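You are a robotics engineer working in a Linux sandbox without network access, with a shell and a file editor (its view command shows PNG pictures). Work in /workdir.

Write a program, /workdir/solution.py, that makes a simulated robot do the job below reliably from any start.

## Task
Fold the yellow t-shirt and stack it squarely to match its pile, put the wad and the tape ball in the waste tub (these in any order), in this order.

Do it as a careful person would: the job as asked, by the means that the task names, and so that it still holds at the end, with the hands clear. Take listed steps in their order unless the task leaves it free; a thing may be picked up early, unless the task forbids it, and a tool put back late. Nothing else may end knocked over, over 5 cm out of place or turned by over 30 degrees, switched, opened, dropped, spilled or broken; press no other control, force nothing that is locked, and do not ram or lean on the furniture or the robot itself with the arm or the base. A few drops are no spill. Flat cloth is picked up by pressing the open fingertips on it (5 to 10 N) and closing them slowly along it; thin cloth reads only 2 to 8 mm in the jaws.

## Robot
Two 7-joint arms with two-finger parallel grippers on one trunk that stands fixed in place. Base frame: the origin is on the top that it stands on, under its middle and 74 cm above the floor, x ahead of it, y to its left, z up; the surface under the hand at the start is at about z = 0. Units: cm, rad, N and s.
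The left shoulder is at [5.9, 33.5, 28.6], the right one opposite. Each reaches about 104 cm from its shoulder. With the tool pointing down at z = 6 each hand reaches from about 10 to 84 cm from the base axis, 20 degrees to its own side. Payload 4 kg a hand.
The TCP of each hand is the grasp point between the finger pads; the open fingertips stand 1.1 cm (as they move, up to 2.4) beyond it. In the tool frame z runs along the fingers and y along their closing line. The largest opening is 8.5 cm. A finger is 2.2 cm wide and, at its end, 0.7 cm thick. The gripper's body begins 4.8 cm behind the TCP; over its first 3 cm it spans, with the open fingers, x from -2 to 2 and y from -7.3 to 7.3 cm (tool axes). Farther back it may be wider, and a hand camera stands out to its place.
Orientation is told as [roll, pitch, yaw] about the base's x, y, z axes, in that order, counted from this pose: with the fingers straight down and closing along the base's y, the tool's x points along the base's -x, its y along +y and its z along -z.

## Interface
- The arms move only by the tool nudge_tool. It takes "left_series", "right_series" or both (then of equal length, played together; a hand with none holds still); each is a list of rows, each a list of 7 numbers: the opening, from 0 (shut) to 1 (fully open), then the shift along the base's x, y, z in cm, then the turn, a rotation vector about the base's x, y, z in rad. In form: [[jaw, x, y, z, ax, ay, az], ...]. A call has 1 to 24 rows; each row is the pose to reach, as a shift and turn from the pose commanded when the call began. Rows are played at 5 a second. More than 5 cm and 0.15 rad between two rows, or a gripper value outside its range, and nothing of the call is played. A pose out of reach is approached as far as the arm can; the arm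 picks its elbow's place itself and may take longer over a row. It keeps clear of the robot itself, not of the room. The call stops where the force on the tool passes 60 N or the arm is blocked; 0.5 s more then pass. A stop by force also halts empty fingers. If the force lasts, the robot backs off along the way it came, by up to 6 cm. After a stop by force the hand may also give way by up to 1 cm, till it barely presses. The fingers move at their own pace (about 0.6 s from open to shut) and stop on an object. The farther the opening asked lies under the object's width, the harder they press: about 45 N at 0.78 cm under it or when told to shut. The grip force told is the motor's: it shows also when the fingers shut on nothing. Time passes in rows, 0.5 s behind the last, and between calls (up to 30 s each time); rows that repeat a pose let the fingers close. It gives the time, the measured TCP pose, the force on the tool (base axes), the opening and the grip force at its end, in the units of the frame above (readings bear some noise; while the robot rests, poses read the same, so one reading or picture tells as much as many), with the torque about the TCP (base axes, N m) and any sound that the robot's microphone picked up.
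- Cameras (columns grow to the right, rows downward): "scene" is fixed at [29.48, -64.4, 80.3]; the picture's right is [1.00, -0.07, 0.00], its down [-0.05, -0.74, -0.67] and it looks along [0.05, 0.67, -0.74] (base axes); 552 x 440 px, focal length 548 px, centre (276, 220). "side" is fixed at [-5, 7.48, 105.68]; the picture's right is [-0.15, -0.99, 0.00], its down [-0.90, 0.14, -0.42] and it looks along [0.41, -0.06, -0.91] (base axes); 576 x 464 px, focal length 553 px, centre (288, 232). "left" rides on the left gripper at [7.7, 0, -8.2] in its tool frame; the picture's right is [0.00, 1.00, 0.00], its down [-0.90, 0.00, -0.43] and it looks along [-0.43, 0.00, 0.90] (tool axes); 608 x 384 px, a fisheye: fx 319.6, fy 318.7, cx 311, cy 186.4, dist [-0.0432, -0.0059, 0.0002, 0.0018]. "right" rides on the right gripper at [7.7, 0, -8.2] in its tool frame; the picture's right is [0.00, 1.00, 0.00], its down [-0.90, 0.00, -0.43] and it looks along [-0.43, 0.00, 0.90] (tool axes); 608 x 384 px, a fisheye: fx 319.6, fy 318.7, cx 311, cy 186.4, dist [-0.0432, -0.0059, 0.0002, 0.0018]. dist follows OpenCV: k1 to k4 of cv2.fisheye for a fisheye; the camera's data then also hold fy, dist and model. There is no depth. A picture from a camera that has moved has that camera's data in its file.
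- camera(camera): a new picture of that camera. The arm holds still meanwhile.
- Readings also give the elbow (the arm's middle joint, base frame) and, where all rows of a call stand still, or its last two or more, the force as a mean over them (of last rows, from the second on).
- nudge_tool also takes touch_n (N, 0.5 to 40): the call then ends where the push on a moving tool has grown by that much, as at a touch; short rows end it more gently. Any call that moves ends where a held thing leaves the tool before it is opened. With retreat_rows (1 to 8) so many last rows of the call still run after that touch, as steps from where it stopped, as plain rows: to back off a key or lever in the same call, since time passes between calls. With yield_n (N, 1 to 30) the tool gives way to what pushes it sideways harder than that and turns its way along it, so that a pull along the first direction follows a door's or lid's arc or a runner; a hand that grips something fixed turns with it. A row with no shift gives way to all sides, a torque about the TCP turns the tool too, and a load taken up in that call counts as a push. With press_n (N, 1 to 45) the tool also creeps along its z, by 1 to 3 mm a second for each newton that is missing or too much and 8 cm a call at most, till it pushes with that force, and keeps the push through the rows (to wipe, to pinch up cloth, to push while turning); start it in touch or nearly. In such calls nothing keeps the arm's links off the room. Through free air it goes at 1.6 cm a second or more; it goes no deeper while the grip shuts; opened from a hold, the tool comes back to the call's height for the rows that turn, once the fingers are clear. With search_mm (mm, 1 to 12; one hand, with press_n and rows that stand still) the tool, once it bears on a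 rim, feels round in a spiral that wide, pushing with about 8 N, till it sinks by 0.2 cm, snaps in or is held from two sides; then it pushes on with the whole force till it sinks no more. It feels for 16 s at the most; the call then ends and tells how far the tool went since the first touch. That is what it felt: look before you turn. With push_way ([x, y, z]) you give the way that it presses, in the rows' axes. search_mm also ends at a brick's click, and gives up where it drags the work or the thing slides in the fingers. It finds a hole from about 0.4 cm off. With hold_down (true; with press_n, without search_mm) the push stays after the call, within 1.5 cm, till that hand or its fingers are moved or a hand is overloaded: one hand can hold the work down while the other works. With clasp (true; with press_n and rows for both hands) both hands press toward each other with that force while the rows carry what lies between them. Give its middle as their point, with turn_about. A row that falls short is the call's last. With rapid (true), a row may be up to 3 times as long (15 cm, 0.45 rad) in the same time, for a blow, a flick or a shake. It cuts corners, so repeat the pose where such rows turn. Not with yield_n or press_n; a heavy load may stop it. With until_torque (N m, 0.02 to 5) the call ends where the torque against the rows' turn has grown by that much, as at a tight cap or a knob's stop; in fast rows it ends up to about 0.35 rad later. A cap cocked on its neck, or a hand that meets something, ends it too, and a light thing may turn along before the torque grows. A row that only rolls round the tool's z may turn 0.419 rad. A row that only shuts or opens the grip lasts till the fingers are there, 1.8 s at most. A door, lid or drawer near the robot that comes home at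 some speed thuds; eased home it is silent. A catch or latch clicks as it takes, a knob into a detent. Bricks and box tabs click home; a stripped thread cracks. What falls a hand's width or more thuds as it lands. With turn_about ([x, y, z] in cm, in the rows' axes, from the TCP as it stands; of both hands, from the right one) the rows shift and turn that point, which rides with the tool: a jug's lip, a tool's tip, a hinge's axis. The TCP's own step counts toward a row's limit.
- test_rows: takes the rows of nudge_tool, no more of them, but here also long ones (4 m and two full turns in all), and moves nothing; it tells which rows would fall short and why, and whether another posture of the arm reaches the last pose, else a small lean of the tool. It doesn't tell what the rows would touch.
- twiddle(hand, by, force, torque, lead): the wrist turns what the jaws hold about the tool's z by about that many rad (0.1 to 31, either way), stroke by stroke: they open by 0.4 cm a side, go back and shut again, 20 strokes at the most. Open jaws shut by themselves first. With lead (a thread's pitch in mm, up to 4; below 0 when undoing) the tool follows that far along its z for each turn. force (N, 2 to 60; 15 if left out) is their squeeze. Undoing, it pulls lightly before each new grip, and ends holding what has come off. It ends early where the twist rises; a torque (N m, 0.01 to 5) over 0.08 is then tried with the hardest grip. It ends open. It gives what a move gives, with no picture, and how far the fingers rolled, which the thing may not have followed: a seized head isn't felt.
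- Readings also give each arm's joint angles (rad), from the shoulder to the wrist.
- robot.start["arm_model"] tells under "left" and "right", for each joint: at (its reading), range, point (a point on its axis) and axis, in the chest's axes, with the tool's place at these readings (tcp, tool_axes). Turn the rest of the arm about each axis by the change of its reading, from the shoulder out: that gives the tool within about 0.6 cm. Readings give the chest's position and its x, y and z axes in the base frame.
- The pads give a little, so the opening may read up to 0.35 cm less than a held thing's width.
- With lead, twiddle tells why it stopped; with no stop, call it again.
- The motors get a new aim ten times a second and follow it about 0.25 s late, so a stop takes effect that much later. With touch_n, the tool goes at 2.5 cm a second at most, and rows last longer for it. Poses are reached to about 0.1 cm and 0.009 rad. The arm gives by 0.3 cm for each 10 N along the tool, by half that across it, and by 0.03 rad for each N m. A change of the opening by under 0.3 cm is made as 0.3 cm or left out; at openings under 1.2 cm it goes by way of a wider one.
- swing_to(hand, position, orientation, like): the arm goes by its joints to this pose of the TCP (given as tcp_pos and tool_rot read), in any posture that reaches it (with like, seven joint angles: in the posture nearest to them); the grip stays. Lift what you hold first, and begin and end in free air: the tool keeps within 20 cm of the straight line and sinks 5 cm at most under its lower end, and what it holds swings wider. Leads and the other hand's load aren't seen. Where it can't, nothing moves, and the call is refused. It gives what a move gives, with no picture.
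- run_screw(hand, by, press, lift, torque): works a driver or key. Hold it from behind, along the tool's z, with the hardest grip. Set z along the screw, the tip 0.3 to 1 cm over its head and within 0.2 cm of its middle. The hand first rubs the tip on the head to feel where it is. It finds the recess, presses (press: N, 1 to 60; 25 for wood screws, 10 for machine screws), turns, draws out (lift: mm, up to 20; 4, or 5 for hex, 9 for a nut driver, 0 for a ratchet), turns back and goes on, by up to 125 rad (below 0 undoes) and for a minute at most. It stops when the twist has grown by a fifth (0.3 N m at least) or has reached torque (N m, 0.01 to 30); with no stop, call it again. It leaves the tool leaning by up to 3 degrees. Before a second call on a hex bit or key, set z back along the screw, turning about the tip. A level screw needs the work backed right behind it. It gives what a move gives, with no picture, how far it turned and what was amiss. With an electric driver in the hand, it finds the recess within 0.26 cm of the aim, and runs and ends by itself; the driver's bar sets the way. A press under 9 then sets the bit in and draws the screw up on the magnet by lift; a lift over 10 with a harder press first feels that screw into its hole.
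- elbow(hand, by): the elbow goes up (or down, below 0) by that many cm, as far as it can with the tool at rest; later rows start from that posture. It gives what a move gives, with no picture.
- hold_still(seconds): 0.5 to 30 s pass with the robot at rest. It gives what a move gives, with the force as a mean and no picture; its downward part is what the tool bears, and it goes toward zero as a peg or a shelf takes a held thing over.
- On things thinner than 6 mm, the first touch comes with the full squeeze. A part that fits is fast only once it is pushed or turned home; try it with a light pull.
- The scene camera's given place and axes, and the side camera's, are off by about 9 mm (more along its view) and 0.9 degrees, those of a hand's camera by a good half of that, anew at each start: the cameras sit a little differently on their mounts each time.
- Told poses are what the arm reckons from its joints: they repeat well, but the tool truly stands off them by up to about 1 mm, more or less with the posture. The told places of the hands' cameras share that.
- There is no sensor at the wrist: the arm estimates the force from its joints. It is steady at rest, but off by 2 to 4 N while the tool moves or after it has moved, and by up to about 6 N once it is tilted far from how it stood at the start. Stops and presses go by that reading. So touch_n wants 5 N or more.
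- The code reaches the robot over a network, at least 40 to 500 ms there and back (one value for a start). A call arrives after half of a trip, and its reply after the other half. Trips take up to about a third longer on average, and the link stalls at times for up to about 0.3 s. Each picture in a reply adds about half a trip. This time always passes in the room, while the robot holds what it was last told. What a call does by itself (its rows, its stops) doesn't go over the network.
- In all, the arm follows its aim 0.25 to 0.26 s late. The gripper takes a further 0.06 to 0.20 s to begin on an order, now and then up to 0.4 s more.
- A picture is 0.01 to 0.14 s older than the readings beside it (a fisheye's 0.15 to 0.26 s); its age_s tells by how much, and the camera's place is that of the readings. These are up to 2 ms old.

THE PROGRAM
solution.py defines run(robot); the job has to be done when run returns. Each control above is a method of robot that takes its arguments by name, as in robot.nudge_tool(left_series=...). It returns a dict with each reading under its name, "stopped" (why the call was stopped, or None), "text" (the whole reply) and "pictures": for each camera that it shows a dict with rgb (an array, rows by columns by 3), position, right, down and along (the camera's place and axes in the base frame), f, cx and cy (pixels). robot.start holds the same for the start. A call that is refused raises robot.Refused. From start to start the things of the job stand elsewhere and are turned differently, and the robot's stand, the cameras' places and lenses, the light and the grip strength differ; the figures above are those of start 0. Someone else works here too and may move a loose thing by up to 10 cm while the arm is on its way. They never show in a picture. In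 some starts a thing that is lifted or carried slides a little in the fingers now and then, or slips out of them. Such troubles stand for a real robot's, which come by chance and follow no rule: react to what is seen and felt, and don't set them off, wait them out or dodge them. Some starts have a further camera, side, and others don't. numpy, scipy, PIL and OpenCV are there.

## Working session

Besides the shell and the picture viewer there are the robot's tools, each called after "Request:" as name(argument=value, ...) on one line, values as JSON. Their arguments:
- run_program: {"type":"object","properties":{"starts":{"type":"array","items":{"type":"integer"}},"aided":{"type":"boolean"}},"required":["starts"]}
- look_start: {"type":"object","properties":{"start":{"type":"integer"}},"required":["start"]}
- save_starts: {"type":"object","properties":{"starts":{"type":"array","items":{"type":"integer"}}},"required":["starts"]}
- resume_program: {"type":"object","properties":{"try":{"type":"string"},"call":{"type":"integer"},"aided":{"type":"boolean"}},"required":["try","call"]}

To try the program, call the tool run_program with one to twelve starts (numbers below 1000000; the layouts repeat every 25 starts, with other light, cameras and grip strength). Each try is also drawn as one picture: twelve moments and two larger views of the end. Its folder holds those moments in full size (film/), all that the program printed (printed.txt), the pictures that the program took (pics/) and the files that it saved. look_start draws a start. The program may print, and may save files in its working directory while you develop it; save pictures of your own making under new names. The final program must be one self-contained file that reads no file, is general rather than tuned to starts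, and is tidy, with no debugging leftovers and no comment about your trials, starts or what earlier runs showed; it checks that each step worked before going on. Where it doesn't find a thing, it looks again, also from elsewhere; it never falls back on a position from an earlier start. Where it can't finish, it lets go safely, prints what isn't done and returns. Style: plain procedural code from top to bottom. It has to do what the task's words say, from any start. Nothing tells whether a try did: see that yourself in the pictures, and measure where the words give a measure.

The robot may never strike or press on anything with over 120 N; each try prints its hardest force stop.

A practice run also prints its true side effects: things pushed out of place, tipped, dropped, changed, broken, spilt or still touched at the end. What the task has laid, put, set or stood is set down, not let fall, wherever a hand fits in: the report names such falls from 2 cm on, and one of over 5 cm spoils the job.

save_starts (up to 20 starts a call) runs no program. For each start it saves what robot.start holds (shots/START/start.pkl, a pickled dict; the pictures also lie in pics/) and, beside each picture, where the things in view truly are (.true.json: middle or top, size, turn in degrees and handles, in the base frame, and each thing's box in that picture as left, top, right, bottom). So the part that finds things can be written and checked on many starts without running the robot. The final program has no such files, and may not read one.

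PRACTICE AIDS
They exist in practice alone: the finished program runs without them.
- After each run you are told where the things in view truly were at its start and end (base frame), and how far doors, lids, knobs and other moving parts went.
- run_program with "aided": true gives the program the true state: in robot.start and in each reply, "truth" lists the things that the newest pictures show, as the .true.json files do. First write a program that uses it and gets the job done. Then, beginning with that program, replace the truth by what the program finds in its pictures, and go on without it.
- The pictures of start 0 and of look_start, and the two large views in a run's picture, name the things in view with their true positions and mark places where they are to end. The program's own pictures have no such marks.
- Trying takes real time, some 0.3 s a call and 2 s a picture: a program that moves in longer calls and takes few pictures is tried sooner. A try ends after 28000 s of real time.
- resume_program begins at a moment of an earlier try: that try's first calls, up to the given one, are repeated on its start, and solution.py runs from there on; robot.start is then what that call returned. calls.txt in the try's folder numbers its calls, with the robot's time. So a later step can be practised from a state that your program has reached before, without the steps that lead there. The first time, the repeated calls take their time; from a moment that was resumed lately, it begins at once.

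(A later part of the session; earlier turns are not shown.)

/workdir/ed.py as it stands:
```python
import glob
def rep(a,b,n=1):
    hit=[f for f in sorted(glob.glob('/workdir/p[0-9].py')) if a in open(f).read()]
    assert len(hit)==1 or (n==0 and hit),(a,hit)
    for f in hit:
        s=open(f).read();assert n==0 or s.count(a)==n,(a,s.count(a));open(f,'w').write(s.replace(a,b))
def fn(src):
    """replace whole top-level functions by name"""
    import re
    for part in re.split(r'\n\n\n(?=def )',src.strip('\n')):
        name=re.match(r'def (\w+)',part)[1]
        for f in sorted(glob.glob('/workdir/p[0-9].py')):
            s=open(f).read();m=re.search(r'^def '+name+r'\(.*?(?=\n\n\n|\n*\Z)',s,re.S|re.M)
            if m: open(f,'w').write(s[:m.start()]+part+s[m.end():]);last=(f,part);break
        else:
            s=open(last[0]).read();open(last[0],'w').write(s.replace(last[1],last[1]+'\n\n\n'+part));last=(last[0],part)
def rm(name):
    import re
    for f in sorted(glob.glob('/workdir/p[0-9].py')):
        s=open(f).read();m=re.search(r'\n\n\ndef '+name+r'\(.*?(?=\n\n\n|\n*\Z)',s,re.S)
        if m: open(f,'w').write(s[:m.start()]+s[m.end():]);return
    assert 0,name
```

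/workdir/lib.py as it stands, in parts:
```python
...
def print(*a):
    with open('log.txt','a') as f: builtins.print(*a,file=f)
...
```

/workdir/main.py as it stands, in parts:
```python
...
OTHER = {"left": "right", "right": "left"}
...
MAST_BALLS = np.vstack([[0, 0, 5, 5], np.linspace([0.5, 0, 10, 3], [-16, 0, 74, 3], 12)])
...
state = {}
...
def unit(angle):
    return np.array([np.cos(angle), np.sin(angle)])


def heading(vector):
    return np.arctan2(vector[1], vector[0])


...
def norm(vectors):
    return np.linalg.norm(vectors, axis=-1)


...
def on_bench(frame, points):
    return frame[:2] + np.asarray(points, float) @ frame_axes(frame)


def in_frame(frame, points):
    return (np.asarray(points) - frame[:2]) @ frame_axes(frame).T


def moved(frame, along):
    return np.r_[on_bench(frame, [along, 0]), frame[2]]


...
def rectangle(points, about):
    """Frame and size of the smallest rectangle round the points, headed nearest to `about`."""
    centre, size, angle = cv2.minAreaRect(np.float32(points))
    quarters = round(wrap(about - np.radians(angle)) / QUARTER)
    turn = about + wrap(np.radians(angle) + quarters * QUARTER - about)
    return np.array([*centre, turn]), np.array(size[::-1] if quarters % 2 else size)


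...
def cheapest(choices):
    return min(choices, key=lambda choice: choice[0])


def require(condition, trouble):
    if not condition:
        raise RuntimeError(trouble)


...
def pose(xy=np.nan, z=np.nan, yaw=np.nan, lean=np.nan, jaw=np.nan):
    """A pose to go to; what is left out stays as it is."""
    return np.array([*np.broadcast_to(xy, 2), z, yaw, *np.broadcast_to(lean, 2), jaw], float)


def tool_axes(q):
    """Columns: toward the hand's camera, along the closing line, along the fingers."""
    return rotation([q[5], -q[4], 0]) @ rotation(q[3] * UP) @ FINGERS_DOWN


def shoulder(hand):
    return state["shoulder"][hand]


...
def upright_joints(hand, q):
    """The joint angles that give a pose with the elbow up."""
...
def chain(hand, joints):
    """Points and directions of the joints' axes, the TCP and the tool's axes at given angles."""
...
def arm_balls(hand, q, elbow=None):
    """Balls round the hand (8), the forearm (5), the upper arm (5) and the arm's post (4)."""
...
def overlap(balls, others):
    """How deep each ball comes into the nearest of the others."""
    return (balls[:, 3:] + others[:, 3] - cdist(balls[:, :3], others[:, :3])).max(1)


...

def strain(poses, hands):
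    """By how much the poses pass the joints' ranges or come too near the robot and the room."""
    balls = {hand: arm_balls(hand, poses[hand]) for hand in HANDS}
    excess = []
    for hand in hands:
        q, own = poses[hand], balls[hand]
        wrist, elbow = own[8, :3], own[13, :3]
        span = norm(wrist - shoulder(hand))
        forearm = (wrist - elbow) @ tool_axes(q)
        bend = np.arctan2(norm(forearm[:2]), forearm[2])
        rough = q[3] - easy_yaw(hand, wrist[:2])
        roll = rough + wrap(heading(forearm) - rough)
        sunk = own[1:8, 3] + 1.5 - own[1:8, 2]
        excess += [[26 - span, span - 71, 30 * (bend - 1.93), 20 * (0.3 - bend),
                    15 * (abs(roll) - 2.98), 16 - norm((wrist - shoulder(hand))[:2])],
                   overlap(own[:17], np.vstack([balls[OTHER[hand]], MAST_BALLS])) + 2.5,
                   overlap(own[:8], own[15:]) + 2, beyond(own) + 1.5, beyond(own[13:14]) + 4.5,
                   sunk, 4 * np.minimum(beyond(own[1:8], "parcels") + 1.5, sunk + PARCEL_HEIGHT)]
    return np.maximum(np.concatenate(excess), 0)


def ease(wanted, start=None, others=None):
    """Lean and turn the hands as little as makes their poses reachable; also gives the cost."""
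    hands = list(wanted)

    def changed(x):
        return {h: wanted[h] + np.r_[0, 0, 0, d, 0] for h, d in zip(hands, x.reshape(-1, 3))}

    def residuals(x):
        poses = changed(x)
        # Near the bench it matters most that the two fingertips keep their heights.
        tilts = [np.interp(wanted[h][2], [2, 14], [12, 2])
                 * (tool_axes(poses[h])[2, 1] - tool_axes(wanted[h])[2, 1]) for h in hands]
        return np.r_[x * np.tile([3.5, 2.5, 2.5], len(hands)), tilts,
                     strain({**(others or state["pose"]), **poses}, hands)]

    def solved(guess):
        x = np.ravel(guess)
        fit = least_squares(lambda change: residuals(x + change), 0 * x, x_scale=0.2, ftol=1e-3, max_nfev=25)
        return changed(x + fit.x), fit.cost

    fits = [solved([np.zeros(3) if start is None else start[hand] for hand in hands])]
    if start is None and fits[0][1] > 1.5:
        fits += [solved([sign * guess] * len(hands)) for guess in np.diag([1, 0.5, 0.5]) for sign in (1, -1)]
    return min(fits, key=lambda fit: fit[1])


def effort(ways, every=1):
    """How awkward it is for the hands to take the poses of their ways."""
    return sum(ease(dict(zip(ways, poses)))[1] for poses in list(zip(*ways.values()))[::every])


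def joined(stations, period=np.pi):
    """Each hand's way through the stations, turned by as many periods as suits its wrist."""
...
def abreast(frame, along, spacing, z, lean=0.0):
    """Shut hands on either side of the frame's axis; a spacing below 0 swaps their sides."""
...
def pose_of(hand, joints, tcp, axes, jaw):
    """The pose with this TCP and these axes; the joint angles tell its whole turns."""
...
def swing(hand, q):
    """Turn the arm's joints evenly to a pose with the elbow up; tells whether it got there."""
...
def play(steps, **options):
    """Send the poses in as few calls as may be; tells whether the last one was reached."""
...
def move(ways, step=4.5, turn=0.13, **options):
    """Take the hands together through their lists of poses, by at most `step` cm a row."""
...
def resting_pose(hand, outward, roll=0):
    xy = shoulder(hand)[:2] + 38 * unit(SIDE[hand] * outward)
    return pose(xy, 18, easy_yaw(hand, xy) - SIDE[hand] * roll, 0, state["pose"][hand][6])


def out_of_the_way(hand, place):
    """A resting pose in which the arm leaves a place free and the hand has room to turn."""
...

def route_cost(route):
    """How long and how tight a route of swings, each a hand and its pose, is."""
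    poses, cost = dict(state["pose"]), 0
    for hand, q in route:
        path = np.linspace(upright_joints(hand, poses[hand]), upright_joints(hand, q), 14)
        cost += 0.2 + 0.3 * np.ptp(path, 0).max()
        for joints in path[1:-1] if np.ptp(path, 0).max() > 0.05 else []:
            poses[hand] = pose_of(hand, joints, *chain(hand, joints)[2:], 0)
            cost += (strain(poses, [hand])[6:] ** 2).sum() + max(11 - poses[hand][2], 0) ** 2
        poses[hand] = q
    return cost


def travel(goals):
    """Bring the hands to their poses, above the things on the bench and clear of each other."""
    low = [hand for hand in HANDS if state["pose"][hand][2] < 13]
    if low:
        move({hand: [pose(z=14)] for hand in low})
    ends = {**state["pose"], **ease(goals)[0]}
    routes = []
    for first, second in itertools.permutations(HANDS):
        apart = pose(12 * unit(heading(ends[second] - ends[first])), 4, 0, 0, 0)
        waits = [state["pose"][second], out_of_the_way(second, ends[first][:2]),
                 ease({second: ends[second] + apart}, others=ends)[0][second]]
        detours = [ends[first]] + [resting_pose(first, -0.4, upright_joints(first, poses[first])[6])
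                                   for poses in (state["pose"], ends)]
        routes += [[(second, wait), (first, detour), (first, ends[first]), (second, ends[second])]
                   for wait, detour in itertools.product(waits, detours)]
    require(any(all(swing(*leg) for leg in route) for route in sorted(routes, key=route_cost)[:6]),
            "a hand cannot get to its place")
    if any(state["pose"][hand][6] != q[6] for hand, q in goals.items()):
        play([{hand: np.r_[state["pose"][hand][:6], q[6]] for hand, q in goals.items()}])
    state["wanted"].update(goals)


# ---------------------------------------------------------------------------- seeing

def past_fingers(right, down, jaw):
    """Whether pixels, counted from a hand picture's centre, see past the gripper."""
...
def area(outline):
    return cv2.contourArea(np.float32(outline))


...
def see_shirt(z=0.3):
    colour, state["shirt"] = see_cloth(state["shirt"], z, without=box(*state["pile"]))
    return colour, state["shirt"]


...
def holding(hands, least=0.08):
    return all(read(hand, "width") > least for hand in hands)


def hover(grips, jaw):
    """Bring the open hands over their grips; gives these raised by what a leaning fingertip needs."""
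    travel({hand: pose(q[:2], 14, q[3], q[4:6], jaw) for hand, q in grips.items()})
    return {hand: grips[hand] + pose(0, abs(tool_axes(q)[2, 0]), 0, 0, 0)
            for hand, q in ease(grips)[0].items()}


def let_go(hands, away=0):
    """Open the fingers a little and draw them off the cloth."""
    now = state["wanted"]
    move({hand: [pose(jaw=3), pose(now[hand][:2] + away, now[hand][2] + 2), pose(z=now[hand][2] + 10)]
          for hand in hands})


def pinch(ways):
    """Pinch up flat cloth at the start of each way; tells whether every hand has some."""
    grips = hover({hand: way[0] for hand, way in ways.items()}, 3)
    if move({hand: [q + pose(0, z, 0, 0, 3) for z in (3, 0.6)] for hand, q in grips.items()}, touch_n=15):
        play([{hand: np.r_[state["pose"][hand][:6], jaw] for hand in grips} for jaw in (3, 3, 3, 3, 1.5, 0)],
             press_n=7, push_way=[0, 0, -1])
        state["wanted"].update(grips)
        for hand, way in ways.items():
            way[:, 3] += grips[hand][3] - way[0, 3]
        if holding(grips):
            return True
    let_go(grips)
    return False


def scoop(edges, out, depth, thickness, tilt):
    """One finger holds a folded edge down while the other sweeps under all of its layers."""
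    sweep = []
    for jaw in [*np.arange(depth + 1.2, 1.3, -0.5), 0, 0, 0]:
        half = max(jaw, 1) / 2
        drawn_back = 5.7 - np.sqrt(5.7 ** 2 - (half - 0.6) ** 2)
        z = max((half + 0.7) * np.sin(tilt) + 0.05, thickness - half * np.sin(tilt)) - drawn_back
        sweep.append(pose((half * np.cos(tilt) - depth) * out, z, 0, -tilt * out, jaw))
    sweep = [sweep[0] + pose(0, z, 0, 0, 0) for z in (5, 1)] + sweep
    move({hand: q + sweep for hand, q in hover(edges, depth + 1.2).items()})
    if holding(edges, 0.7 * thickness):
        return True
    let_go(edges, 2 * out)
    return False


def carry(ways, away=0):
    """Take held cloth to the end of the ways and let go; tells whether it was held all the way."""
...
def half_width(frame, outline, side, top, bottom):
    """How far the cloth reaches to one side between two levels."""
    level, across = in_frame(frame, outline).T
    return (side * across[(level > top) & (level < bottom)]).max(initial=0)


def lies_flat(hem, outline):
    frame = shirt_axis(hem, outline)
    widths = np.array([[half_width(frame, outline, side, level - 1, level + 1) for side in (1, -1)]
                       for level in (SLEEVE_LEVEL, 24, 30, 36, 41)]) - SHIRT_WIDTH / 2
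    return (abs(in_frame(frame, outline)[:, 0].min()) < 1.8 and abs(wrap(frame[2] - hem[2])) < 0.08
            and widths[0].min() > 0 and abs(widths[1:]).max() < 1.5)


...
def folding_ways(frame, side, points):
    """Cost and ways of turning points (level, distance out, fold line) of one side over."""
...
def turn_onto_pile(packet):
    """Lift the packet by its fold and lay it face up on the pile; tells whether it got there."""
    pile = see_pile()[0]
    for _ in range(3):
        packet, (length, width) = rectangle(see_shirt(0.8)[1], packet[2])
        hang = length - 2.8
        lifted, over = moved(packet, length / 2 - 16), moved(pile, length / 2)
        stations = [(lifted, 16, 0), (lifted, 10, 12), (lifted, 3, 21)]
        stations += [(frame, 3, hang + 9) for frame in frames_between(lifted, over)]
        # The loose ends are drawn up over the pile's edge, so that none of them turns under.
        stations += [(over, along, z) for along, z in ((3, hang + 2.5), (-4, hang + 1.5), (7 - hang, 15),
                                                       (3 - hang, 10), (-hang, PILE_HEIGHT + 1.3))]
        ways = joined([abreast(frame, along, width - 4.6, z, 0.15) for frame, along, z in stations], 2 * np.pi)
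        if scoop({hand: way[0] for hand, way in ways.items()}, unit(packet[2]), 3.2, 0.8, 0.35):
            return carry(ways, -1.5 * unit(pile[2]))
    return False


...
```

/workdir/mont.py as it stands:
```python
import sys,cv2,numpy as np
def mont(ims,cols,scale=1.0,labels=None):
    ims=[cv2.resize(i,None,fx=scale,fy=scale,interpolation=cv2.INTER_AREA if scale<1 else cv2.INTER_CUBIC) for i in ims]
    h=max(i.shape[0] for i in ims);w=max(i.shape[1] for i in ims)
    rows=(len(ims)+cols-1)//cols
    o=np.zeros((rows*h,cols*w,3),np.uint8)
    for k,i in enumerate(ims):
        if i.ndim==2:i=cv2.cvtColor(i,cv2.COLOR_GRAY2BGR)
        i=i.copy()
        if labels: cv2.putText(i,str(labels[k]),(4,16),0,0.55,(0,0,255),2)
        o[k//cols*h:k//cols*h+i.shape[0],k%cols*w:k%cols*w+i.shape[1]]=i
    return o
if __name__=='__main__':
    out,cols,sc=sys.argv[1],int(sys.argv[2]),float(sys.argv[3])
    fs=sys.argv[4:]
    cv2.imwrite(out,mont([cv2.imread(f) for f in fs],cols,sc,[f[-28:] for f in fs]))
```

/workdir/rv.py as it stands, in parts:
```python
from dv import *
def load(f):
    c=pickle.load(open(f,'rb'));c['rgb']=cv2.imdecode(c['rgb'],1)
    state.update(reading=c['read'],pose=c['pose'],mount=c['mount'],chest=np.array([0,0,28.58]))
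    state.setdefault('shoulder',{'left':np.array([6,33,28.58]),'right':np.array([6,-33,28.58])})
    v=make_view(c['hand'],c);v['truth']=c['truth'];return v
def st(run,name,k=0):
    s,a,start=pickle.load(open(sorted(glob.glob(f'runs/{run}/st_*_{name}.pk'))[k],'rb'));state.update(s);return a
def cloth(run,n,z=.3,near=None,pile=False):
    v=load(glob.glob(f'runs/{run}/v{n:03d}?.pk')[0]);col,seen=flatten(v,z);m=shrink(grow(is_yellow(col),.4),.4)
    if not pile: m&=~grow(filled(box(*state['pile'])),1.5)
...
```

View /workdir/v/a.png

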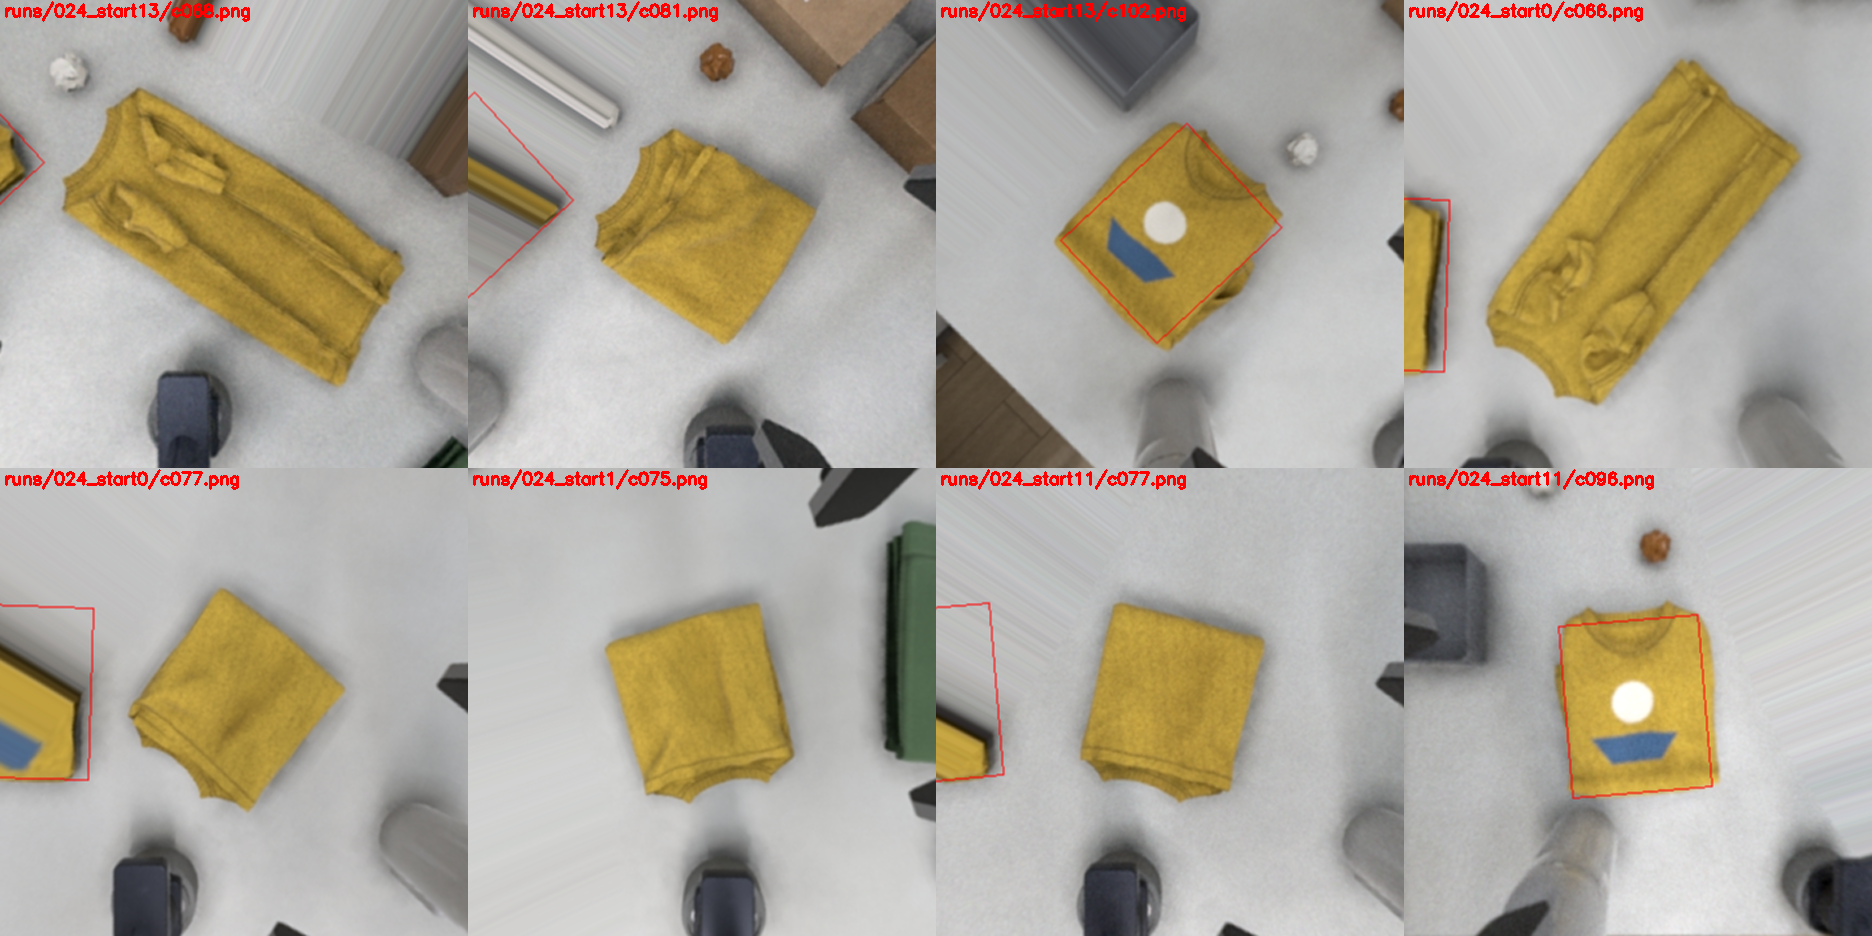

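```bash
cd /workdir && cat dv.py fake.py; head -c 900 runs/024_start16/calls.txt; cat >> rv.py <<'E'
def stm(run,name,k=0):
    s,a,start=pickle.load(open(sorted(glob.glob(f'runs/{run}/st_*_{name}.pk'))[k],'rb'));state.update(s)
    state['robot']=type('R',(),{'start':start});return a
E
cat > t17.py <<'E'
from rv import *
import main as M
def pinch(ways):
    for i in (0,3,-1):
        w={h:ways[h][i] for h in ways};e,c=ease(w)
        print(i,round(c,2),*[f'{h} {w[h][:4].round(1)} d{(e[h]-w[h])[3:6].round(2)}' for h in w])
    w={h:pose(q[0][:2],14,q[0][3],q[0][4:6],3) for h,q in ways.items()};e,c=ease(w)
    print('hover',round(c,2),*[f'{h} d{(e[h]-w[h])[3:6].round(2)} j{upright_joints(h,e[h]).round(2)}' for h in w])
    b={h:arm_balls(h,e[h]) for h in e}
    for h in e: print(h,overlap(b[h][:17],b[OTHER[h]]).round(1),overlap(b[h][:17],MAST_BALLS).max().round(1))
    raise KeyError
M.pinch=pinch
for run in ('024_start13','024_start16','024_start0'):
  for name,k in (('fold_side',0),('fold_side',1),('fold_hem_up',0)):
    try: a=stm(run,name,k);print(run,name,k);getattr(M,name)(*a)
    except (KeyError,IndexError): pass
E
python t17.py
```

```text
import pickle,glob,numpy as np,cv2,types,sys,time
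from mont import mont
np.set_printoptions(suppress=True,precision=2,linewidth=200)
def build():
    src=''.join(open(f'/workdir/p{i}.py').read() for i in range(1,9) if glob.glob(f'/workdir/p{i}.py'))
    open('/workdir/main.py','w').write(src.rstrip()+'\n')
import os
if not os.environ.get("NOBUILD"): build()
import main as M
from main import *
def setup(read):
    state.update(reading=read,shoulder={'left':np.array([6,33,28.58]),'right':np.array([6,-33,28.58])},chest=np.array([0,0,28.58]))
    state.setdefault('mount',{h:np.zeros(6) for h in HANDS});state.setdefault('walls',np.array([[0,1,46.]]))
    state['pose']={h:measured_pose(h,8.5) for h in HANDS};state['wanted']=dict(state['pose'])
def old_view(f):
    c=pickle.load(open(f,'rb'));setup(c['read']);v=make_view('left' if '_left_' in f else 'right',c);v['truth']=c.get('truth');return v
def show(im,box=None,s=1):
    if im.dtype==bool: im=np.uint8(im)*255
    elif im.dtype!=np.uint8: im=np.uint8(np.clip(im*190,0,255))
    if im.ndim==2: im=np.dstack([im]*3)
    if box is not None:
        a=np.int32((np.array(box).reshape(2,2).T-CORNER)*PER_CM);a=np.maximum(a,0);im=im[a[0,1]:a[1,1],a[0,0]:a[1,0]]
    im=np.ascontiguousarray(im.transpose(1,0,2)[::-1,::-1,::-1])
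    return cv2.resize(im,None,fx=s,fy=s,interpolation=cv2.INTER_AREA if s<1 else cv2.INTER_CUBIC)
def draw(im,P,col=(1.3,0,0),closed=True,t=1):
    P=np.int32(np.round((np.atleast_2d(P)[:,:2]-CORNER)*PER_CM))
    if len(P)==1: cv2.circle(im,tuple(P[0].tolist()),2*t,col,-1)
    else: cv2.polylines(im,[P],closed,col,t)
def save(ims,cols,labels=None): cv2.imwrite('/workdir/v/a.png',mont(ims,cols,1,labels))
"""kinematic stand-in for the robot, with a scripted shirt"""
from dv import *
import json,os
def truth(s):
    T={}
    for f in glob.glob(f'shots/{s}/pics/*.true.json'):
        d=json.load(open(f));d=d if isinstance(d,list) else d.get('things',d)
        for t in d:
            if 'centre' in t and not(t['name'].startswith('folded yellow') and t['centre'][2]<2): T[t['name']]=t
    return T
NM=['near','far','bend','straight','roll','axis']+[f'hit{i}' for i in range(17)]+[f'self{i}' for i in range(8)]+[f'wall{i}' for i in range(22)]+['floor']*7+['parcel']*7
class Fake:
    class Refused(Exception):pass
    def __init__(s,n):
        s.start=pickle.load(open(f'shots/{n}/start.pkl','rb'));s.r=dict(s.start);s.j={h:np.array(s.start[h+'_joint angles']) for h in HANDS};s.rows=0;s.q={};s.calls=0;s.sw=0;s.t=0;s.tag='';s.worst={}
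    def note(s,k,v):
        if v<=0: return
        import traceback
        fs=traceback.extract_stack();key=(s.calls,'>'.join(f.name for f in fs if f.filename.endswith('main.py') and f.name not in('play','move'))[-32:])
        w=s.worst.setdefault(key,{})
        if v>w.get(k,0):
            w[k]=round(float(v),1)
            if v>=max(x for x in w.values() if not isinstance(x,str))-.06: w['at']=' '.join(np.array2string(s.q.get(h,state['pose'][h])[:6],precision=1,separator=',').replace(' ','') for h in HANDS)
    def nudge_tool(s,**k):
        s.calls+=1;hs=[h for h in HANDS if h+'_series' in k];m=3 if k.get('rapid') else 1
        b={h:(np.array(s.r[h+'_tcp_pos']),Rotation.from_euler('xyz',s.r[h+'_tool_rot'])) for h in hs};s.r=dict(s.r);keep=state['reading']
        for i in range(len(k[hs[0]+'_series'])):
            s.rows+=1
            for h in hs:
                w=np.array(k[h+'_series'][i]);p=b[h][0]+w[1:4];R=Rotation.from_rotvec(w[4:])*b[h][1]
                if norm(p-s.r[h+'_tcp_pos'])>5*m or (R*Rotation.from_euler('xyz',s.r[h+'_tool_rot']).inv()).magnitude()>.15*m: s.note('ROW',1)
                s.r[h+'_tcp_pos']=p;s.r[h+'_tool_rot']=R.as_euler('xyz');s.r[h+'_width']=max(w[0]*8.5,4 if 'tub' in s.tag else .9)
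                state['reading']=s.r;s.q[h]=measured_pose(h,0);s.j[h]=follow(h,s.j[h],s.q[h]);s.upd(h)
                rg=np.array(s.start['arm_model'][h]['range']);ex=np.maximum(rg[:,0]-s.j[h],s.j[h]-rg[:,1]);c=chain(h,s.j[h]);d=norm(c[2]-p)+20*norm(rotation_vector(c[3]@tool_axes(s.q[h]).T));s.note(f'{h[0]}j{ex.argmax()+1}',d*(d>.3))
            e=strain({h:s.q.get(h,state['pose'][h]) for h in HANDS},HANDS);s.note('LR'[e.argmax()//(len(e)//2)]+NM[e.argmax()%(len(e)//2)],e.max()*(e.max()>2.0))
        state['reading']=keep;return s.r
    def upd(s,h): s.r[h+'_joint angles']=s.j[h];s.r[h+'_elbow']=chain(h,s.j[h])[0][3]
    def elbow(s,hand,by): return s.swing_to(hand,upright_joints(hand,state['pose'][hand]),s.r[hand+'_tcp_pos'],s.r[hand+'_tool_rot'])
    def swing_to(s,hand,like,position,orientation):
        s.sw+=1;s.calls+=1;s.note('heldswing',0*state['pose'][hand][2]*(state['pose'][hand][6]==0 and 'tub' not in s.tag))
        q=pose_of(hand,like,np.array(position),Rotation.from_euler('xyz',orientation).as_matrix()@FINGERS_DOWN,0);j=follow(hand,np.array(like),q)
        c=chain(hand,j)
        if norm(c[2]-position)+20*norm(rotation_vector(c[3]@tool_axes(q).T))>.3: s.note('UNREACH',1)
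        s.t+=1+abs(j-s.j[hand]).max()*3
        for jj in np.linspace(s.j[hand],j,20):
            s.q[hand]=pose_of(hand,jj,*chain(hand,jj)[2:],0);e=strain({h:s.q.get(h,state['pose'][h]) for h in HANDS},[hand]);e[:6]=0;s.note('sw'+hand[0]+NM[e.argmax()],e.max()*(e.max()>2.0));s.note('sink',10-s.q[hand][2])
        s.j[hand]=j;s.q[hand]=q;s.r=dict(s.r);s.r[hand+'_tcp_pos']=np.array(position);s.r[hand+'_tool_rot']=orientation;s.upd(hand);return s.r
def sim(n,verbose=False):
    T=truth(n);r=Fake(n);begin(r);c=lambda k:np.array(T[k]['centre'][:2]);turn=-np.pi/4 if n%25 in(12,13,18) else 0
    tub=np.r_[c('waste tub'),turn];R=in_frame(tub,GRID);heap=c('yellow t-shirt')
    feet=norm(GRID[:,:,None]-[[6,33],[6,-33],[0,0]]).min(2)
    pile=(np.r_[c('folded yellow t-shirt'),wrap(np.radians(T['folded yellow t-shirt']['yaw']+90))],np.array([22.4,18.7]))
    bare=(R[...,0]<29)&(R[...,1]<8)&~((R[...,1]<-93)&(R[...,0]<9))&(feet>5.5)&~filled(box(*pile))&(norm(GRID-c('wad'))>2.2)&(norm(GRID-c('tape ball'))>2.2)&(GRID[...,0]>-3)
    f,l=frame_axes(tub);W=np.array([[*l,tub[:2]@l+8.5],[*f,tub[:2]@f+40],[*-l,max(49,36-heap@l)]])
    def stock(v): state.update(tub=tub,pile=pile,shirt=ring(heap,12),walls=W,parcels=W[1:2]-[0,0,11],size=pile[1],bench=bare,room=(ndimage.distance_transform_edt(bare)-ndimage.distance_transform_edt(~bare))/PER_CM,**{k:c(k) for k in LITTER});return True
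    M.take_stock=stock;M.take_view=lambda h:r.__dict__.update(cam=h);M.make_view=lambda *a:None
    def look(e):
        reach=norm(e-centre(e)).max();look_at(centre(e)+(1+3/reach)*(e-centre(e)),np.clip(30+reach,42,56));0
    dense=lambda P:np.concatenate(np.linspace(P,np.roll(P,-1,0),60,endpoint=False).transpose(1,0,2))
    F=[];bp=best_place
    M.best_place=lambda *a:(F.append(bp(*a)),F[-1])[1]
    def stage(t):
        for k,w in r.worst.items(): print('  ',r.tag,*k,*[f'{a}={b}' for a,b in sorted(w.items(),key=lambda i:i[0]=='at')])
        r.worst={};r.tag=t
    def see(e,z,without=None):
        o=dense(Q.pop(0));look(o);return None,o
    M.see_cloth=see
    try:
        stage('survey');survey();look(ring(heap,12))
        cf=CUFF(T,turn);M.square_corners=lambda o,l:[(0,p,np.zeros((2,2))) for p in cf]
        stage('lay1');shake_out(None);look(state['shirt'])
        stage('lay2');lay_by_hem(np.r_[on_bench(F[0],[-9.5,0]),F[0][2]],31);look(state['shirt']);fr=F[1];state['shirt']=dense(state['shirt'])
        half=on_bench(fr,[[0,9],[43.5,9],[43.5,-16],[19,-16],[13,-20],[0,-6]]);strip=on_bench(fr,mirrored([[0,9.3],[43.5,9.3]]));pk=on_bench(fr,mirrored([[0,9.3],[23,9.3]]))
        Q=[half,strip,pk,box(*pile),pk,box(*pile),box(*pile)]
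        stage('sides');fold_side(fr,1);fold_side(fr,-1)
        stage('half');p=fold_hem_up(fr)
        PP=[-8,1,-6];M.blue_patches=lambda c,o:[box(np.r_[on_bench(pile[0],[PP.pop(0),0]),pile[0][2]],np.array([3,10]))]
        stage('turn');L=turn_onto_pile(p)
        stage('check');covers_pile()
        M.fit_litter=lambda k,*a:c(k);M.fit_tub=lambda *v:tub;M.lies_in_tub=lambda k:see_tub() and True
        for k in LITTER: stage('tub '+k);put_in_tub(k)
    except RuntimeError as e: print('    FAIL',r.tag,e)
    stage('');print(n,'rows',r.rows,'swings',r.sw,round(r.t),[(f[:2],round(np.degrees(f[2]))) for f in F],flush=True)
def CUFF(T,turn):
    return on_bench(np.r_[T['yellow t-shirt']['centre'][:2],turn],np.array([[50.6,-36.2],[35.3,-21.8]])-[44,-29])
if __name__=='__main__':
    for n in sys.argv[1:]: t0=time.time();sim(int(n));print('     cpu',round(time.time()-t0))
1 4.0 s swing_to
2 7.5 s swing_to
3 11.7 s swing_to
4 11.7 s camera
5 11.9 s camera
6 17.9 s swing_to
7 23.5 s swing_to
8 23.6 s camera
9 23.7 s camera
10 38.1 s swing_to
11 40.2 s swing_to
12 40.3 s camera
13 46.7 s swing_to
14 50.6 s swing_to
15 51.9 s nudge_tool
16 57.9 s nudge_tool
17 65.1 s nudge_tool
18 70.7 s nudge_tool
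19 76.2 s nudge_tool
20 78.2 s nudge_tool
21 80.0 s nudge_tool
22 81.5 s nudge_tool
23 85.9 s swing_to
24 88.4 s swing_to
25 90.0 s nudge_tool
26 90.0 s camera
27 116.5 s swing_to
28 119.3 s swing_to
29 120.7 s nudge_tool
30 126.8 s nudge_tool
31 133.8 s nudge_tool
32 140.0 s nudge_tool
33 145.5 s nudge_tool
34 149.2 s nudge_tool
35 150.7 s nudge_tool
36 152.6 s nudge_tool
37 158.4 s swing_to
38 162.0 s swing_to
39 163.3 s nudge_tool
40 163.4 s camera
41 167.2 s swing_to
42 171.1 s swing_to
43 172.5 s nudge_tool
44 178.5 s nudge_tool
45 185.5 s nudge_tool
46 188.6 024_start13 fold_side 0
0 2.47 left [43.7 -4.4  0.   1. ] d[ 0.03 -0.02 -0.06] right [ 25.8 -27.9   0.   -2.1] d[ 0.44 -0.02 -0.59]
3 0.19 left [37.2 -0.4  6.8  1. ] d[0. 0. 0.] right [ 21.4 -25.3   4.8  -2.1] d[-0.01 -0.13 -0.2 ]
-1 0.33 left [30.6  3.5  1.   1. ] d[0. 0. 0.] right [ 17.  -22.6   1.   -2.1] d[-0.01 -0.17 -0.28]
hover 0.0 left d[0. 0. 0.] j[0.78 0.65 0.   1.41 0.   1.08 1.33] right d[0. 0. 0.] j[ 0.25 -0.02  0.    2.42 -0.    0.74  0.78]
left [-19.6 -16.7 -18.   -8.4 -21.1 -14.5 -15.5 -18.8 -19.2 -20.5 -23.  -26.5 -30.6 -34.9 -37.2 -40.6 -44.3] -24.8
right [-19.6 -16.7 -18.   -8.4 -21.1 -14.5 -15.5 -18.8 -19.2 -22.9 -27.1 -31.4 -35.6 -40.1 -37.9 -36.9 -36.7] -27.8
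024_start13 fold_side 1
0 0.43 left [13.5 15.3  0.   1. ] d[0.03 0.12 0.23] right [  1.7 -13.3   0.   -2.1] d[-0.06 -0.13 -0.18]
3 0.18 left [20.1 11.4  6.8  1. ] d[0. 0. 0.] right [  4.7 -15.2   3.5  -2.1] d[ 0.01 -0.12 -0.21]
-1 0.29 left [26.6  7.4  1.   1. ] d[0. 0. 0.] right [  7.7 -17.    1.   -2.1] d[ 0.01 -0.15 -0.26]
hover 0.0 left d[0. 0. 0.] j[ 1.17 -0.05  0.    2.45  0.    0.74  0.95] right d[0. 0. 0.] j[ 1.79 -0.02  0.    2.43 -0.    0.74 -0.76]
left [-21.  -19.7 -17.9 -10.  -22.5 -16.  -17.  -20.  -20.6 -24.  -28.2 -32.8 -37.9 -43.1 -39.7 -37.6 -36.7] -9.5
right [-21.  -19.7 -17.9 -10.  -22.5 -16.  -17.  -20.  -20.6 -24.5 -29.  -33.9 -39.1 -44.6 -41.4 -39.5 -38.3] -5.5
024_start13 fold_hem_up 0
0 0.6 left [ 17.1 -26.9   0.    2.6] d[ 0.13  0.2  -0.14] right [  5.2 -19.5   0.   -0.6] d[-0.03  0.22 -0.16]
3 0.0 left [ 27.4 -10.5  17.    2.6] d[0. 0. 0.] right [15.5 -3.  17.  -0.6] d[0. 0. 0.]
-1 0.0 left [36.9  4.8  3.5  2.6] d[ 0.    0.02 -0.01] right [25.  12.2  3.5 -0.6] d[ 0.   -0.02  0.01]
hover 0.0 left d[0. 0. 0.] j[ 1.31  0.97  0.    0.78 -0.14  1.54 -0.74] right d[-0.    0.01 -0.01] j[ 1.94 -0.04  0.    2.48  0.16  0.88  0.53]
left [ -6.8  -2.7  -9.9 -11.8  -4.3  -4.5  -5.3  -6.3  -6.4  -7.2  -8.6  -8.2  -9.5 -11.9 -15.3 -20.7 -27.1] -14.4
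right [-11.9 -12.1 -12.  -17.9  -6.4  -8.7 -10.  -10.4  -8.8  -8.2  -9.  -11.3 -14.5 -18.4 -12.3  -7.8  -6.4] -8.3
024_start16 fold_side 0
0 0.0 left [34.5  3.3  0.   2.3] d[0. 0. 0.] right [ 52.1 -23.1   0.   -4. ] d[0. 0. 0.]
3 0.0 left [28.6 -1.7  6.9  2.3] d[0. 0. 0.] right [ 48.2 -26.3   4.7  -4. ] d[0. 0. 0.]
-1 0.0 left [22.6 -6.7  1.   2.3] d[0. 0. 0.] right [ 44.3 -29.5   1.   -4. ] d[0. 0. 0.]
hover 0.0 left d[0. 0. 0.] j[0.81 0.41 0.   1.84 0.   0.89 0.07] right d[0. 0. 0.] j[ 0.21  0.53  0.    1.64  0.    0.98 -1.09]
left [-26.1 -23.  -24.1 -14.3 -26.7 -20.2 -20.4 -21.7 -19.9 -23.6 -27.5 -31.6 -35.7 -39.9 -42.9 -45.9 -48.9] -25.4
right [-21.5 -20.  -18.8 -25.7 -14.3 -16.6 -17.5 -20.5 -21.3 -20.  -19.9 -21.2 -23.5 -26.8 -26.  -27.  -29.8] -29.8
024_start16 fold_side 1
0 0.17 left [  7.  -19.9   0.    2.3] d[ 0.1   0.06 -0.08] right [ 29.9 -41.5   0.   -4. ] d[ 0.   -0.07  0.09]
3 0.0 left [ 13.  -14.9   6.9   2.3] d[0. 0. 0.] right [ 33.4 -38.6   4.4  -4. ] d[0. 0. 0.]
-1 0.0 left [ 18.9 -10.    1.    2.3] d[0. 0. 0.] right [ 36.9 -35.7   1.   -4. ] d[ 0. -0.  0.]
hover 0.03 left d[ 0.03 -0.05 -0.04] j[ 1.52  0.62  0.    1.48 -0.06  1.01 -0.65] right d[0. 0. 0.] j[-0.34  0.1   0.    2.3  -0.    0.74 -0.54]
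left [ -7.2  -3.3  -9.6  -2.4  -9.5  -4.1  -4.6  -5.1  -4.8 -10.6 -15.8 -21.4 -27.1 -32.5 -37.1 -41.7 -46.4] -10.7
right [-21.3 -18.6 -19.6 -25.4 -14.  -16.4 -17.3 -20.3 -21.  -17.7 -15.5 -14.7 -15.5 -17.7 -11.1  -6.2  -4.8] -28.9
024_start0 fold_side 0
0 0.18 left [34.9  5.7  0.   2.4] d[0. 0. 0.] right [ 54.8 -15.3   0.   -3.8] d[ 0.    0.18 -0.15]
3 0.0 left [30.  -0.1  6.8  2.4] d[0. 0. 0.] right [ 51.7 -19.1   4.7  -3.8] d[0. 0. 0.]
-1 0.0 left [25.1 -6.   1.   2.4] d[0. 0. 0.] right [ 48.5 -22.9   1.   -3.8] d[0. 0. 0.]
hover 0.0 left d[0. 0. 0.] j[ 0.76  0.38  0.    1.89  0.    0.87 -0.06] right d[0. 0. 0.] j[ 0.35  0.62  0.    1.46 -0.    1.06 -1.05]
left [-23.7 -20.4 -21.5 -11.7 -24.  -17.5 -17.7 -18.8 -16.9 -20.6 -24.8 -29.2 -33.5 -38.1 -40.4 -43.8 -47.2] -25.8
right [-19.1 -17.4 -16.1 -23.  -11.7 -13.9 -15.  -18.3 -18.6 -17.  -16.9 -18.1 -20.6 -24.1 -24.4 -26.6 -30.4] -29.0
024_start0 fold_side 1
0 0.0 left [ 11.1 -20.    0.    2.4] d[0. 0. 0.] right [ 36.5 -37.1   0.   -3.8] d[ 0.   -0.03  0.02]
3 0.0 left [ 15.4 -14.9   6.1   2.4] d[0. 0. 0.] right [ 39.1 -34.    4.   -3.8] d[0. 0. 0.]
-1 0.0 left [19.8 -9.8  1.   2.4] d[0. 0. 0.] right [ 41.7 -30.9   1.   -3.8] d[0. 0. 0.]
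hover 0.0 left d[-0.   -0.   -0.01] j[ 1.47  0.64  0.    1.42 -0.    1.07 -0.77] right d[0. 0. 0.] j[-0.13  0.21  0.    2.15 -0.    0.78 -0.56]
left [ -7.8  -2.5 -10.9  -5.7  -8.4  -4.4  -4.1  -4.4  -3.7  -9.4 -14.7 -20.3 -26.2 -31.6 -36.4 -41.2 -46. ] -12.4
right [-20.6 -17.8 -19.  -24.7 -13.3 -15.6 -16.5 -19.6 -20.4 -16.9 -14.5 -13.6 -14.3 -16.5  -9.8  -4.8  -3.7] -29.6
024_start0 fold_hem_up 0
0 0.07 left [ 52.3 -23.    0.    4. ] d[0.07 0.04 0.01] right [ 43.2 -34.3   0.   -5.4] d[ 0.02 -0.04 -0.03]
3 0.0 left [ 36.6 -10.4  17.    4. ] d[0. 0. 0.] right [ 27.5 -21.7  17.   -5.4] d[0. 0. 0.]
-1 0.7 left [22.1  1.3  3.5  4. ] d[ 0. -0.  0.] right [ 13.  -10.    3.5  -5.4] d[ 0.14 -0.21 -0.15]
hover 0.04 left d[ 0.01  0.05 -0.07] j[ 0.78  1.09  0.    0.53 -0.21  1.42 -1.66] right d[0. 0. 0.] j[-0.19  0.28  0.    2.08 -0.27  0.7  -1.85]
left [-12.3 -12.2 -12.8 -18.4  -7.1  -9.3 -10.7 -14.6 -18.  -20.  -23.  -26.8 -30.6 -34.7 -38.3 -42.1 -46.1] -23.4
right [-12.3 -12.3 -12.9 -18.5  -7.1  -9.4 -10.6 -14.4 -17.9 -20.5 -23.8 -27.5 -31.5 -35.5 -33.5 -32.9 -33.9] -30.4
```

```bash
cd /workdir && grep -n "scoop(" bak/*.py exp_*.py e[0-9].py x1.py | head; mkdir -p bak/r024 && cp p[1-4].py bak/r024/ && cat > /tmp/e.py <<'E'
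import sys;sys.path.insert(0,'/workdir')
from ed import *
rep('def strain(poses, hands):','def strain(poses, hands, clearance=2.5):')
rep('np.vstack([balls[OTHER[hand]], MAST_BALLS])) + 2.5,','np.vstack([balls[OTHER[hand]], MAST_BALLS])) + clearance,')
rep('def ease(wanted, start=None, others=None):','def ease(wanted, start=None, others=None, clearance=2.5):')
rep('strain({**(others or state["pose"]), **poses}, hands)]','strain({**(others or state["pose"]), **poses}, hands, clearance)]')
fn('''def route_cost(route):
    """How long and how tight a route of swings, each a hand and its pose, is."""
    poses, cost = dict(state["pose"]), 0
    for hand, q in route:
        path = np.linspace(upright_joints(hand, poses[hand]), upright_joints(hand, q), 14)
        cost += 0.2 + 0.3 * np.ptp(path, 0).max()
        for joints in path[1:-1] if np.ptp(path, 0).max() > 0.05 else []:
            poses[hand] = pose_of(hand, joints, *chain(hand, joints)[2:], 0)
            cost += (strain(poses, [hand])[6:] ** 2).sum() + max(11 - poses[hand][2], 0) ** 2
        poses[hand] = q
    return cost


def routes_to(goals):
    """Routes to the goals, the best first; the later ones lean the hands farther off the robot."""
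    for clearance in (2.5, 6, 10):
        ends, routes = {**state["pose"], **ease(goals, clearance=clearance)[0]}, []
        for first, second in itertools.permutations(HANDS):
            apart = pose(12 * unit(heading(ends[second] - ends[first])), 4, 0, 0, 0)
            waits = [state["pose"][second], out_of_the_way(second, ends[first][:2]),
                     ease({second: ends[second] + apart}, others=ends)[0][second]]
            detours = [ends[first]] + [resting_pose(first, -0.4, upright_joints(first, poses[first])[6])
                                       for poses in (state["pose"], ends)]
            routes += [[(second, wait), (first, detour), (first, ends[first]), (second, ends[second])]
                       for wait, detour in itertools.product(waits, detours)]
        yield from sorted(routes, key=route_cost)[:4]


def travel(goals):
    """Bring the hands to their poses, above the things on the bench and clear of each other."""
    low = [hand for hand in HANDS if state["pose"][hand][2] < 13]
    if low:
        move({hand: [pose(z=14)] for hand in low})
    require(any(all(swing(*leg) for leg in route) for route in routes_to(goals)),
            "a hand cannot get to its place")
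    if any(state["pose"][hand][6] != q[6] for hand, q in goals.items()):
        play([{hand: np.r_[state["pose"][hand][:6], q[6]] for hand, q in goals.items()}])
    state["wanted"].update(goals)''')
rep('''        state["wanted"].update(grips)
        for hand, way in ways.items():
            way[:, 3] += grips[hand][3] - way[0, 3]
''','''        state["wanted"].update(grips)
''')
rep('[:, 0].min()) < 1.8 and','[:, 0].min()) < 3.5 and')
fn('''def folding_ways(frame, side, points, turns=(0,), period=np.pi):
    """Cost and ways of turning points (level, distance out, fold line) of one side over."""
    places = on_bench(frame, [(level, side * out) for level, out, _ in points])
    hands = min(itertools.permutations(HANDS, len(points)),
                key=lambda order: norm(places - [shoulder(hand)[:2] for hand in order]).sum())
    orders = (hands, hands[::-1])[:1 + (0 < np.ptp(places[:, 1]) < 12)]
    choices = []
    for order, *turned in itertools.product(orders, *[turns] * len(points)):
        ways = joined([{hand: pose(on_bench(frame, [level, side * (line + (out - line) * np.cos(angle))]),
                                   0.8 * (out - line) * np.sin(angle) + np.sqrt(angle / np.pi),
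                                   frame[2] + turn, 0, 0)
                        for hand, turn, (level, out, line) in zip(order, turned, points)}
                       for angle in np.linspace(0, np.pi, 7)], period)
        choices.append((effort(ways, 6, 4) + 0.3 * abs(np.sin(turned)).sum(), ways))
    return cheapest(choices)


def fold_side(frame, side):
    """Fold one side in to the pile's width, by its sleeve and its hem; tells whether both are in."""
    half = state["size"][1] / 2
    for _ in range(4):
        level, across = in_frame(frame, state["shirt"]).T
        sleeve = np.argmax(np.minimum(side * across, 19.5) - 0.4 * abs(level - SLEEVE_LEVEL))
        hem = half_width(frame, state["shirt"], side, SHIRT_LENGTH - 3, SHIRT_LENGTH - 1)
        points = [(level[sleeve], min(side * across[sleeve], 19.5) - 1.5, half + 0.6),
                  (SHIRT_LENGTH - 2, hem - 1.15, half)]
        points = [(level, out, min(line, out - 2)) for level, out, line in points if out > half + 1.2]
        if not points:
            return True
        ways = folding_ways(frame, side, points, QUARTER * np.arange(4), 2 * np.pi)[1]
        if pinch(ways):
            carry(ways)
        see_shirt()
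    return False


def fold_hem_up(frame):
    """Fold the strip over to the pile's length; gives the packet's frame, or None if it is not neat."""
    size = state["size"]
    for _ in range(3):
        strip, (length, width) = rectangle(state["shirt"], frame[2])
        start, end = length / 2, 2 * size[0] + 4.8 - 1.5 * length
        arc = [(0, 0), (0.15, 7), (0.33, 13), (0.53, 17), (0.73, 13.5), (0.9, 8), (1, 3.5)]
        ways = joined([abreast(strip, start + share * (end - start), width - 5.2, z, 0.2)
                       for share, z in arc], 2 * np.pi)
        if scoop(ways, unit(strip[2]), 2.4, 0.35, 0.2):
            carry(ways)
            state["shirt"] = box(moved(strip, (size[0] - length) / 2), size)
            break
        see_shirt()
    outline = see_shirt(0.8)[1]
    packet, folded = rectangle(outline, frame[2])
    return packet if abs(folded - size).max() < 2.2 and area(outline) > 0.85 * folded.prod() else None''')
fn('''def effort(ways, every=1, clearance=2.5):
    """How awkward it is for the hands to take the poses of their ways."""
    return sum(ease(dict(zip(ways, poses)), clearance=clearance)[1]
               for poses in list(zip(*ways.values()))[::every])''')
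rep('def scoop(edges, out, depth, thickness, tilt):','def scoop(ways, out, depth, thickness, tilt):')
rep('''hover(edges, depth + 1.2).items()})
    if holding(edges, 0.7 * thickness):
        return True
    let_go(edges, 2 * out)''','''hover(ways, depth + 1.2).items()})
    if holding(ways, 0.6 * thickness):
        return True
    let_go(ways, 2 * out)''')
rep('scoop({hand: way[0] for hand, way in ways.items()}, unit','scoop(ways, unit')
rep('grips = hover({hand: way[0] for hand, way in ways.items()}, 3)','grips = hover(ways, 3)')
fn('''def hover(ways, jaw):
    """Bring the open hands over the starts of their ways; gives these, raised for leaning fingertips."""
    grips = {hand: way[0] for hand, way in ways.items()}
    travel({hand: pose(q[:2], 14, q[3], q[4:6], jaw) for hand, q in grips.items()})
    return {hand: grips[hand] + pose(0, abs(tool_axes(q)[2, 0]), 0, 0, 0)
            for hand, q in ease(grips)[0].items()}''')
E
python /tmp/e.py; sed -i 's/^M.pinch=pinch/M.pinch=pinch;M.scoop=lambda w,*a:pinch(w)/' t17.py; time python t17.py | grep -v '^left \|^right \|^3 \|^hover'
```

```text
bak/p4.py:36:def scoop(edges, out, depth, thickness, tilt):
bak/p4.py:247:        if scoop({hand: way[0] for hand, way in ways.items()}, unit(packet[2]), 3.2, 0.8, 0.35):
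bak/p4.py:275:        if scoop({hand: way[0] for hand, way in ways.items()}, out, 2.8, 0.4, 0.25):
exp_stack.py:19:    scoop({h:scoop_poses(g+SIDE[h]*half*v,u,2.2,.3,.12,-SIDE[h]*LEAN*v) for h in hs})
exp_stack.py:28:    scoop({h:scoop_poses(g+SIDE[h]*half*v,u,3.2,.8,.35,-SIDE[h]*LEAN*v) for h in hs})
exp_stack.py:39:    scoop({'right':[w+[0,0,4.4,0,0,0,0] for w in scoop_poses(g,-u,2.8,.4,.25,.2*v)]});snap('scene','raw')
e3.py:72:        if scoop({hand: way[0] for hand, way in ways.items()}, unit(packet[2]), 3.2, 0.8, 0.35):
024_start13 fold_side 0
0 2.47 left [43.7 -4.4  0.   4.2] d[ 0.03 -0.02 -0.06] right [ 25.8 -27.9   0.   -2.1] d[ 0.44 -0.02 -0.59]
-1 0.34 left [29.9  4.   1.   4.2] d[0. 0. 0.] right [ 16.3 -22.2   1.   -2.1] d[-0.01 -0.17 -0.28]
024_start13 fold_side 1
0 0.38 left [13.5 15.3  0.   4.2] d[0.03 0.12 0.23] right [  1.7 -13.3   0.    1. ] d[ 0.01 -0.11 -0.19]
-1 0.38 left [27.3  7.   1.   4.2] d[ 0. -0.  0.] right [  8.4 -17.4   1.    1. ] d[-0.   -0.13 -0.28]
024_start13 fold_hem_up 0
0 1.03 left [ 16.8 -27.8   0.    2.6] d[ 0.22  0.19 -0.17] right [  4.5 -20.1   0.   -0.6] d[-0.03  0.23 -0.17]
-1 0.01 left [37.1  4.7  3.5  2.6] d[ 0.    0.02 -0.01] right [24.8 12.3  3.5 -0.6] d[ 0.   -0.02  0.02]
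024_start16 fold_side 0
0 0.0 left [34.5  3.3  0.   2.3] d[0. 0. 0.] right [ 52.1 -23.1   0.   -0.9] d[0. 0. 0.]
-1 0.0 left [22.  -7.2  1.   2.3] d[0. 0. 0.] right [ 43.7 -30.    1.   -0.9] d[0. 0. 0.]
024_start16 fold_side 1
0 0.04 left [  7.  -19.9   0.   -0.9] d[0. 0. 0.] right [ 29.9 -41.5   0.   -0.9] d[ 0.   -0.07  0.09]
-1 0.0 left [19.6 -9.5  1.  -0.9] d[0. 0. 0.] right [ 37.5 -35.2   1.   -0.9] d[0. 0. 0.]
024_start0 fold_side 0
0 0.0 left [34.9  5.7  0.   2.4] d[0. 0. 0.] right [ 54.8 -15.3   0.   -0.7] d[0. 0. 0.]
-1 0.0 left [24.6 -6.6  1.   2.4] d[0. 0. 0.] right [ 48.  -23.5   1.   -0.7] d[0. 0. 0.]
024_start0 fold_side 1
0 0.0 left [ 11.1 -20.    0.    2.4] d[0. 0. 0.] right [ 36.5 -37.1   0.   -0.7] d[ 0.   -0.03  0.02]
-1 0.0 left [20.3 -9.2  1.   2.4] d[0. 0. 0.] right [ 42.3 -30.3   1.   -0.7] d[0. 0. 0.]
024_start0 fold_hem_up 0
0 0.22 left [ 53.1 -23.4   0.    4. ] d[0.15 0.07 0.  ] right [ 43.8 -35.    0.   -5.4] d[ 0.01 -0.02 -0.01]
-1 0.7 left [22.3  1.4  3.5  4. ] d[0. 0. 0.] right [ 12.9 -10.2   3.5  -5.4] d[ 0.14 -0.21 -0.15]
real	0m21.305s
user	0m21.345s
sys	0m0.103s
```

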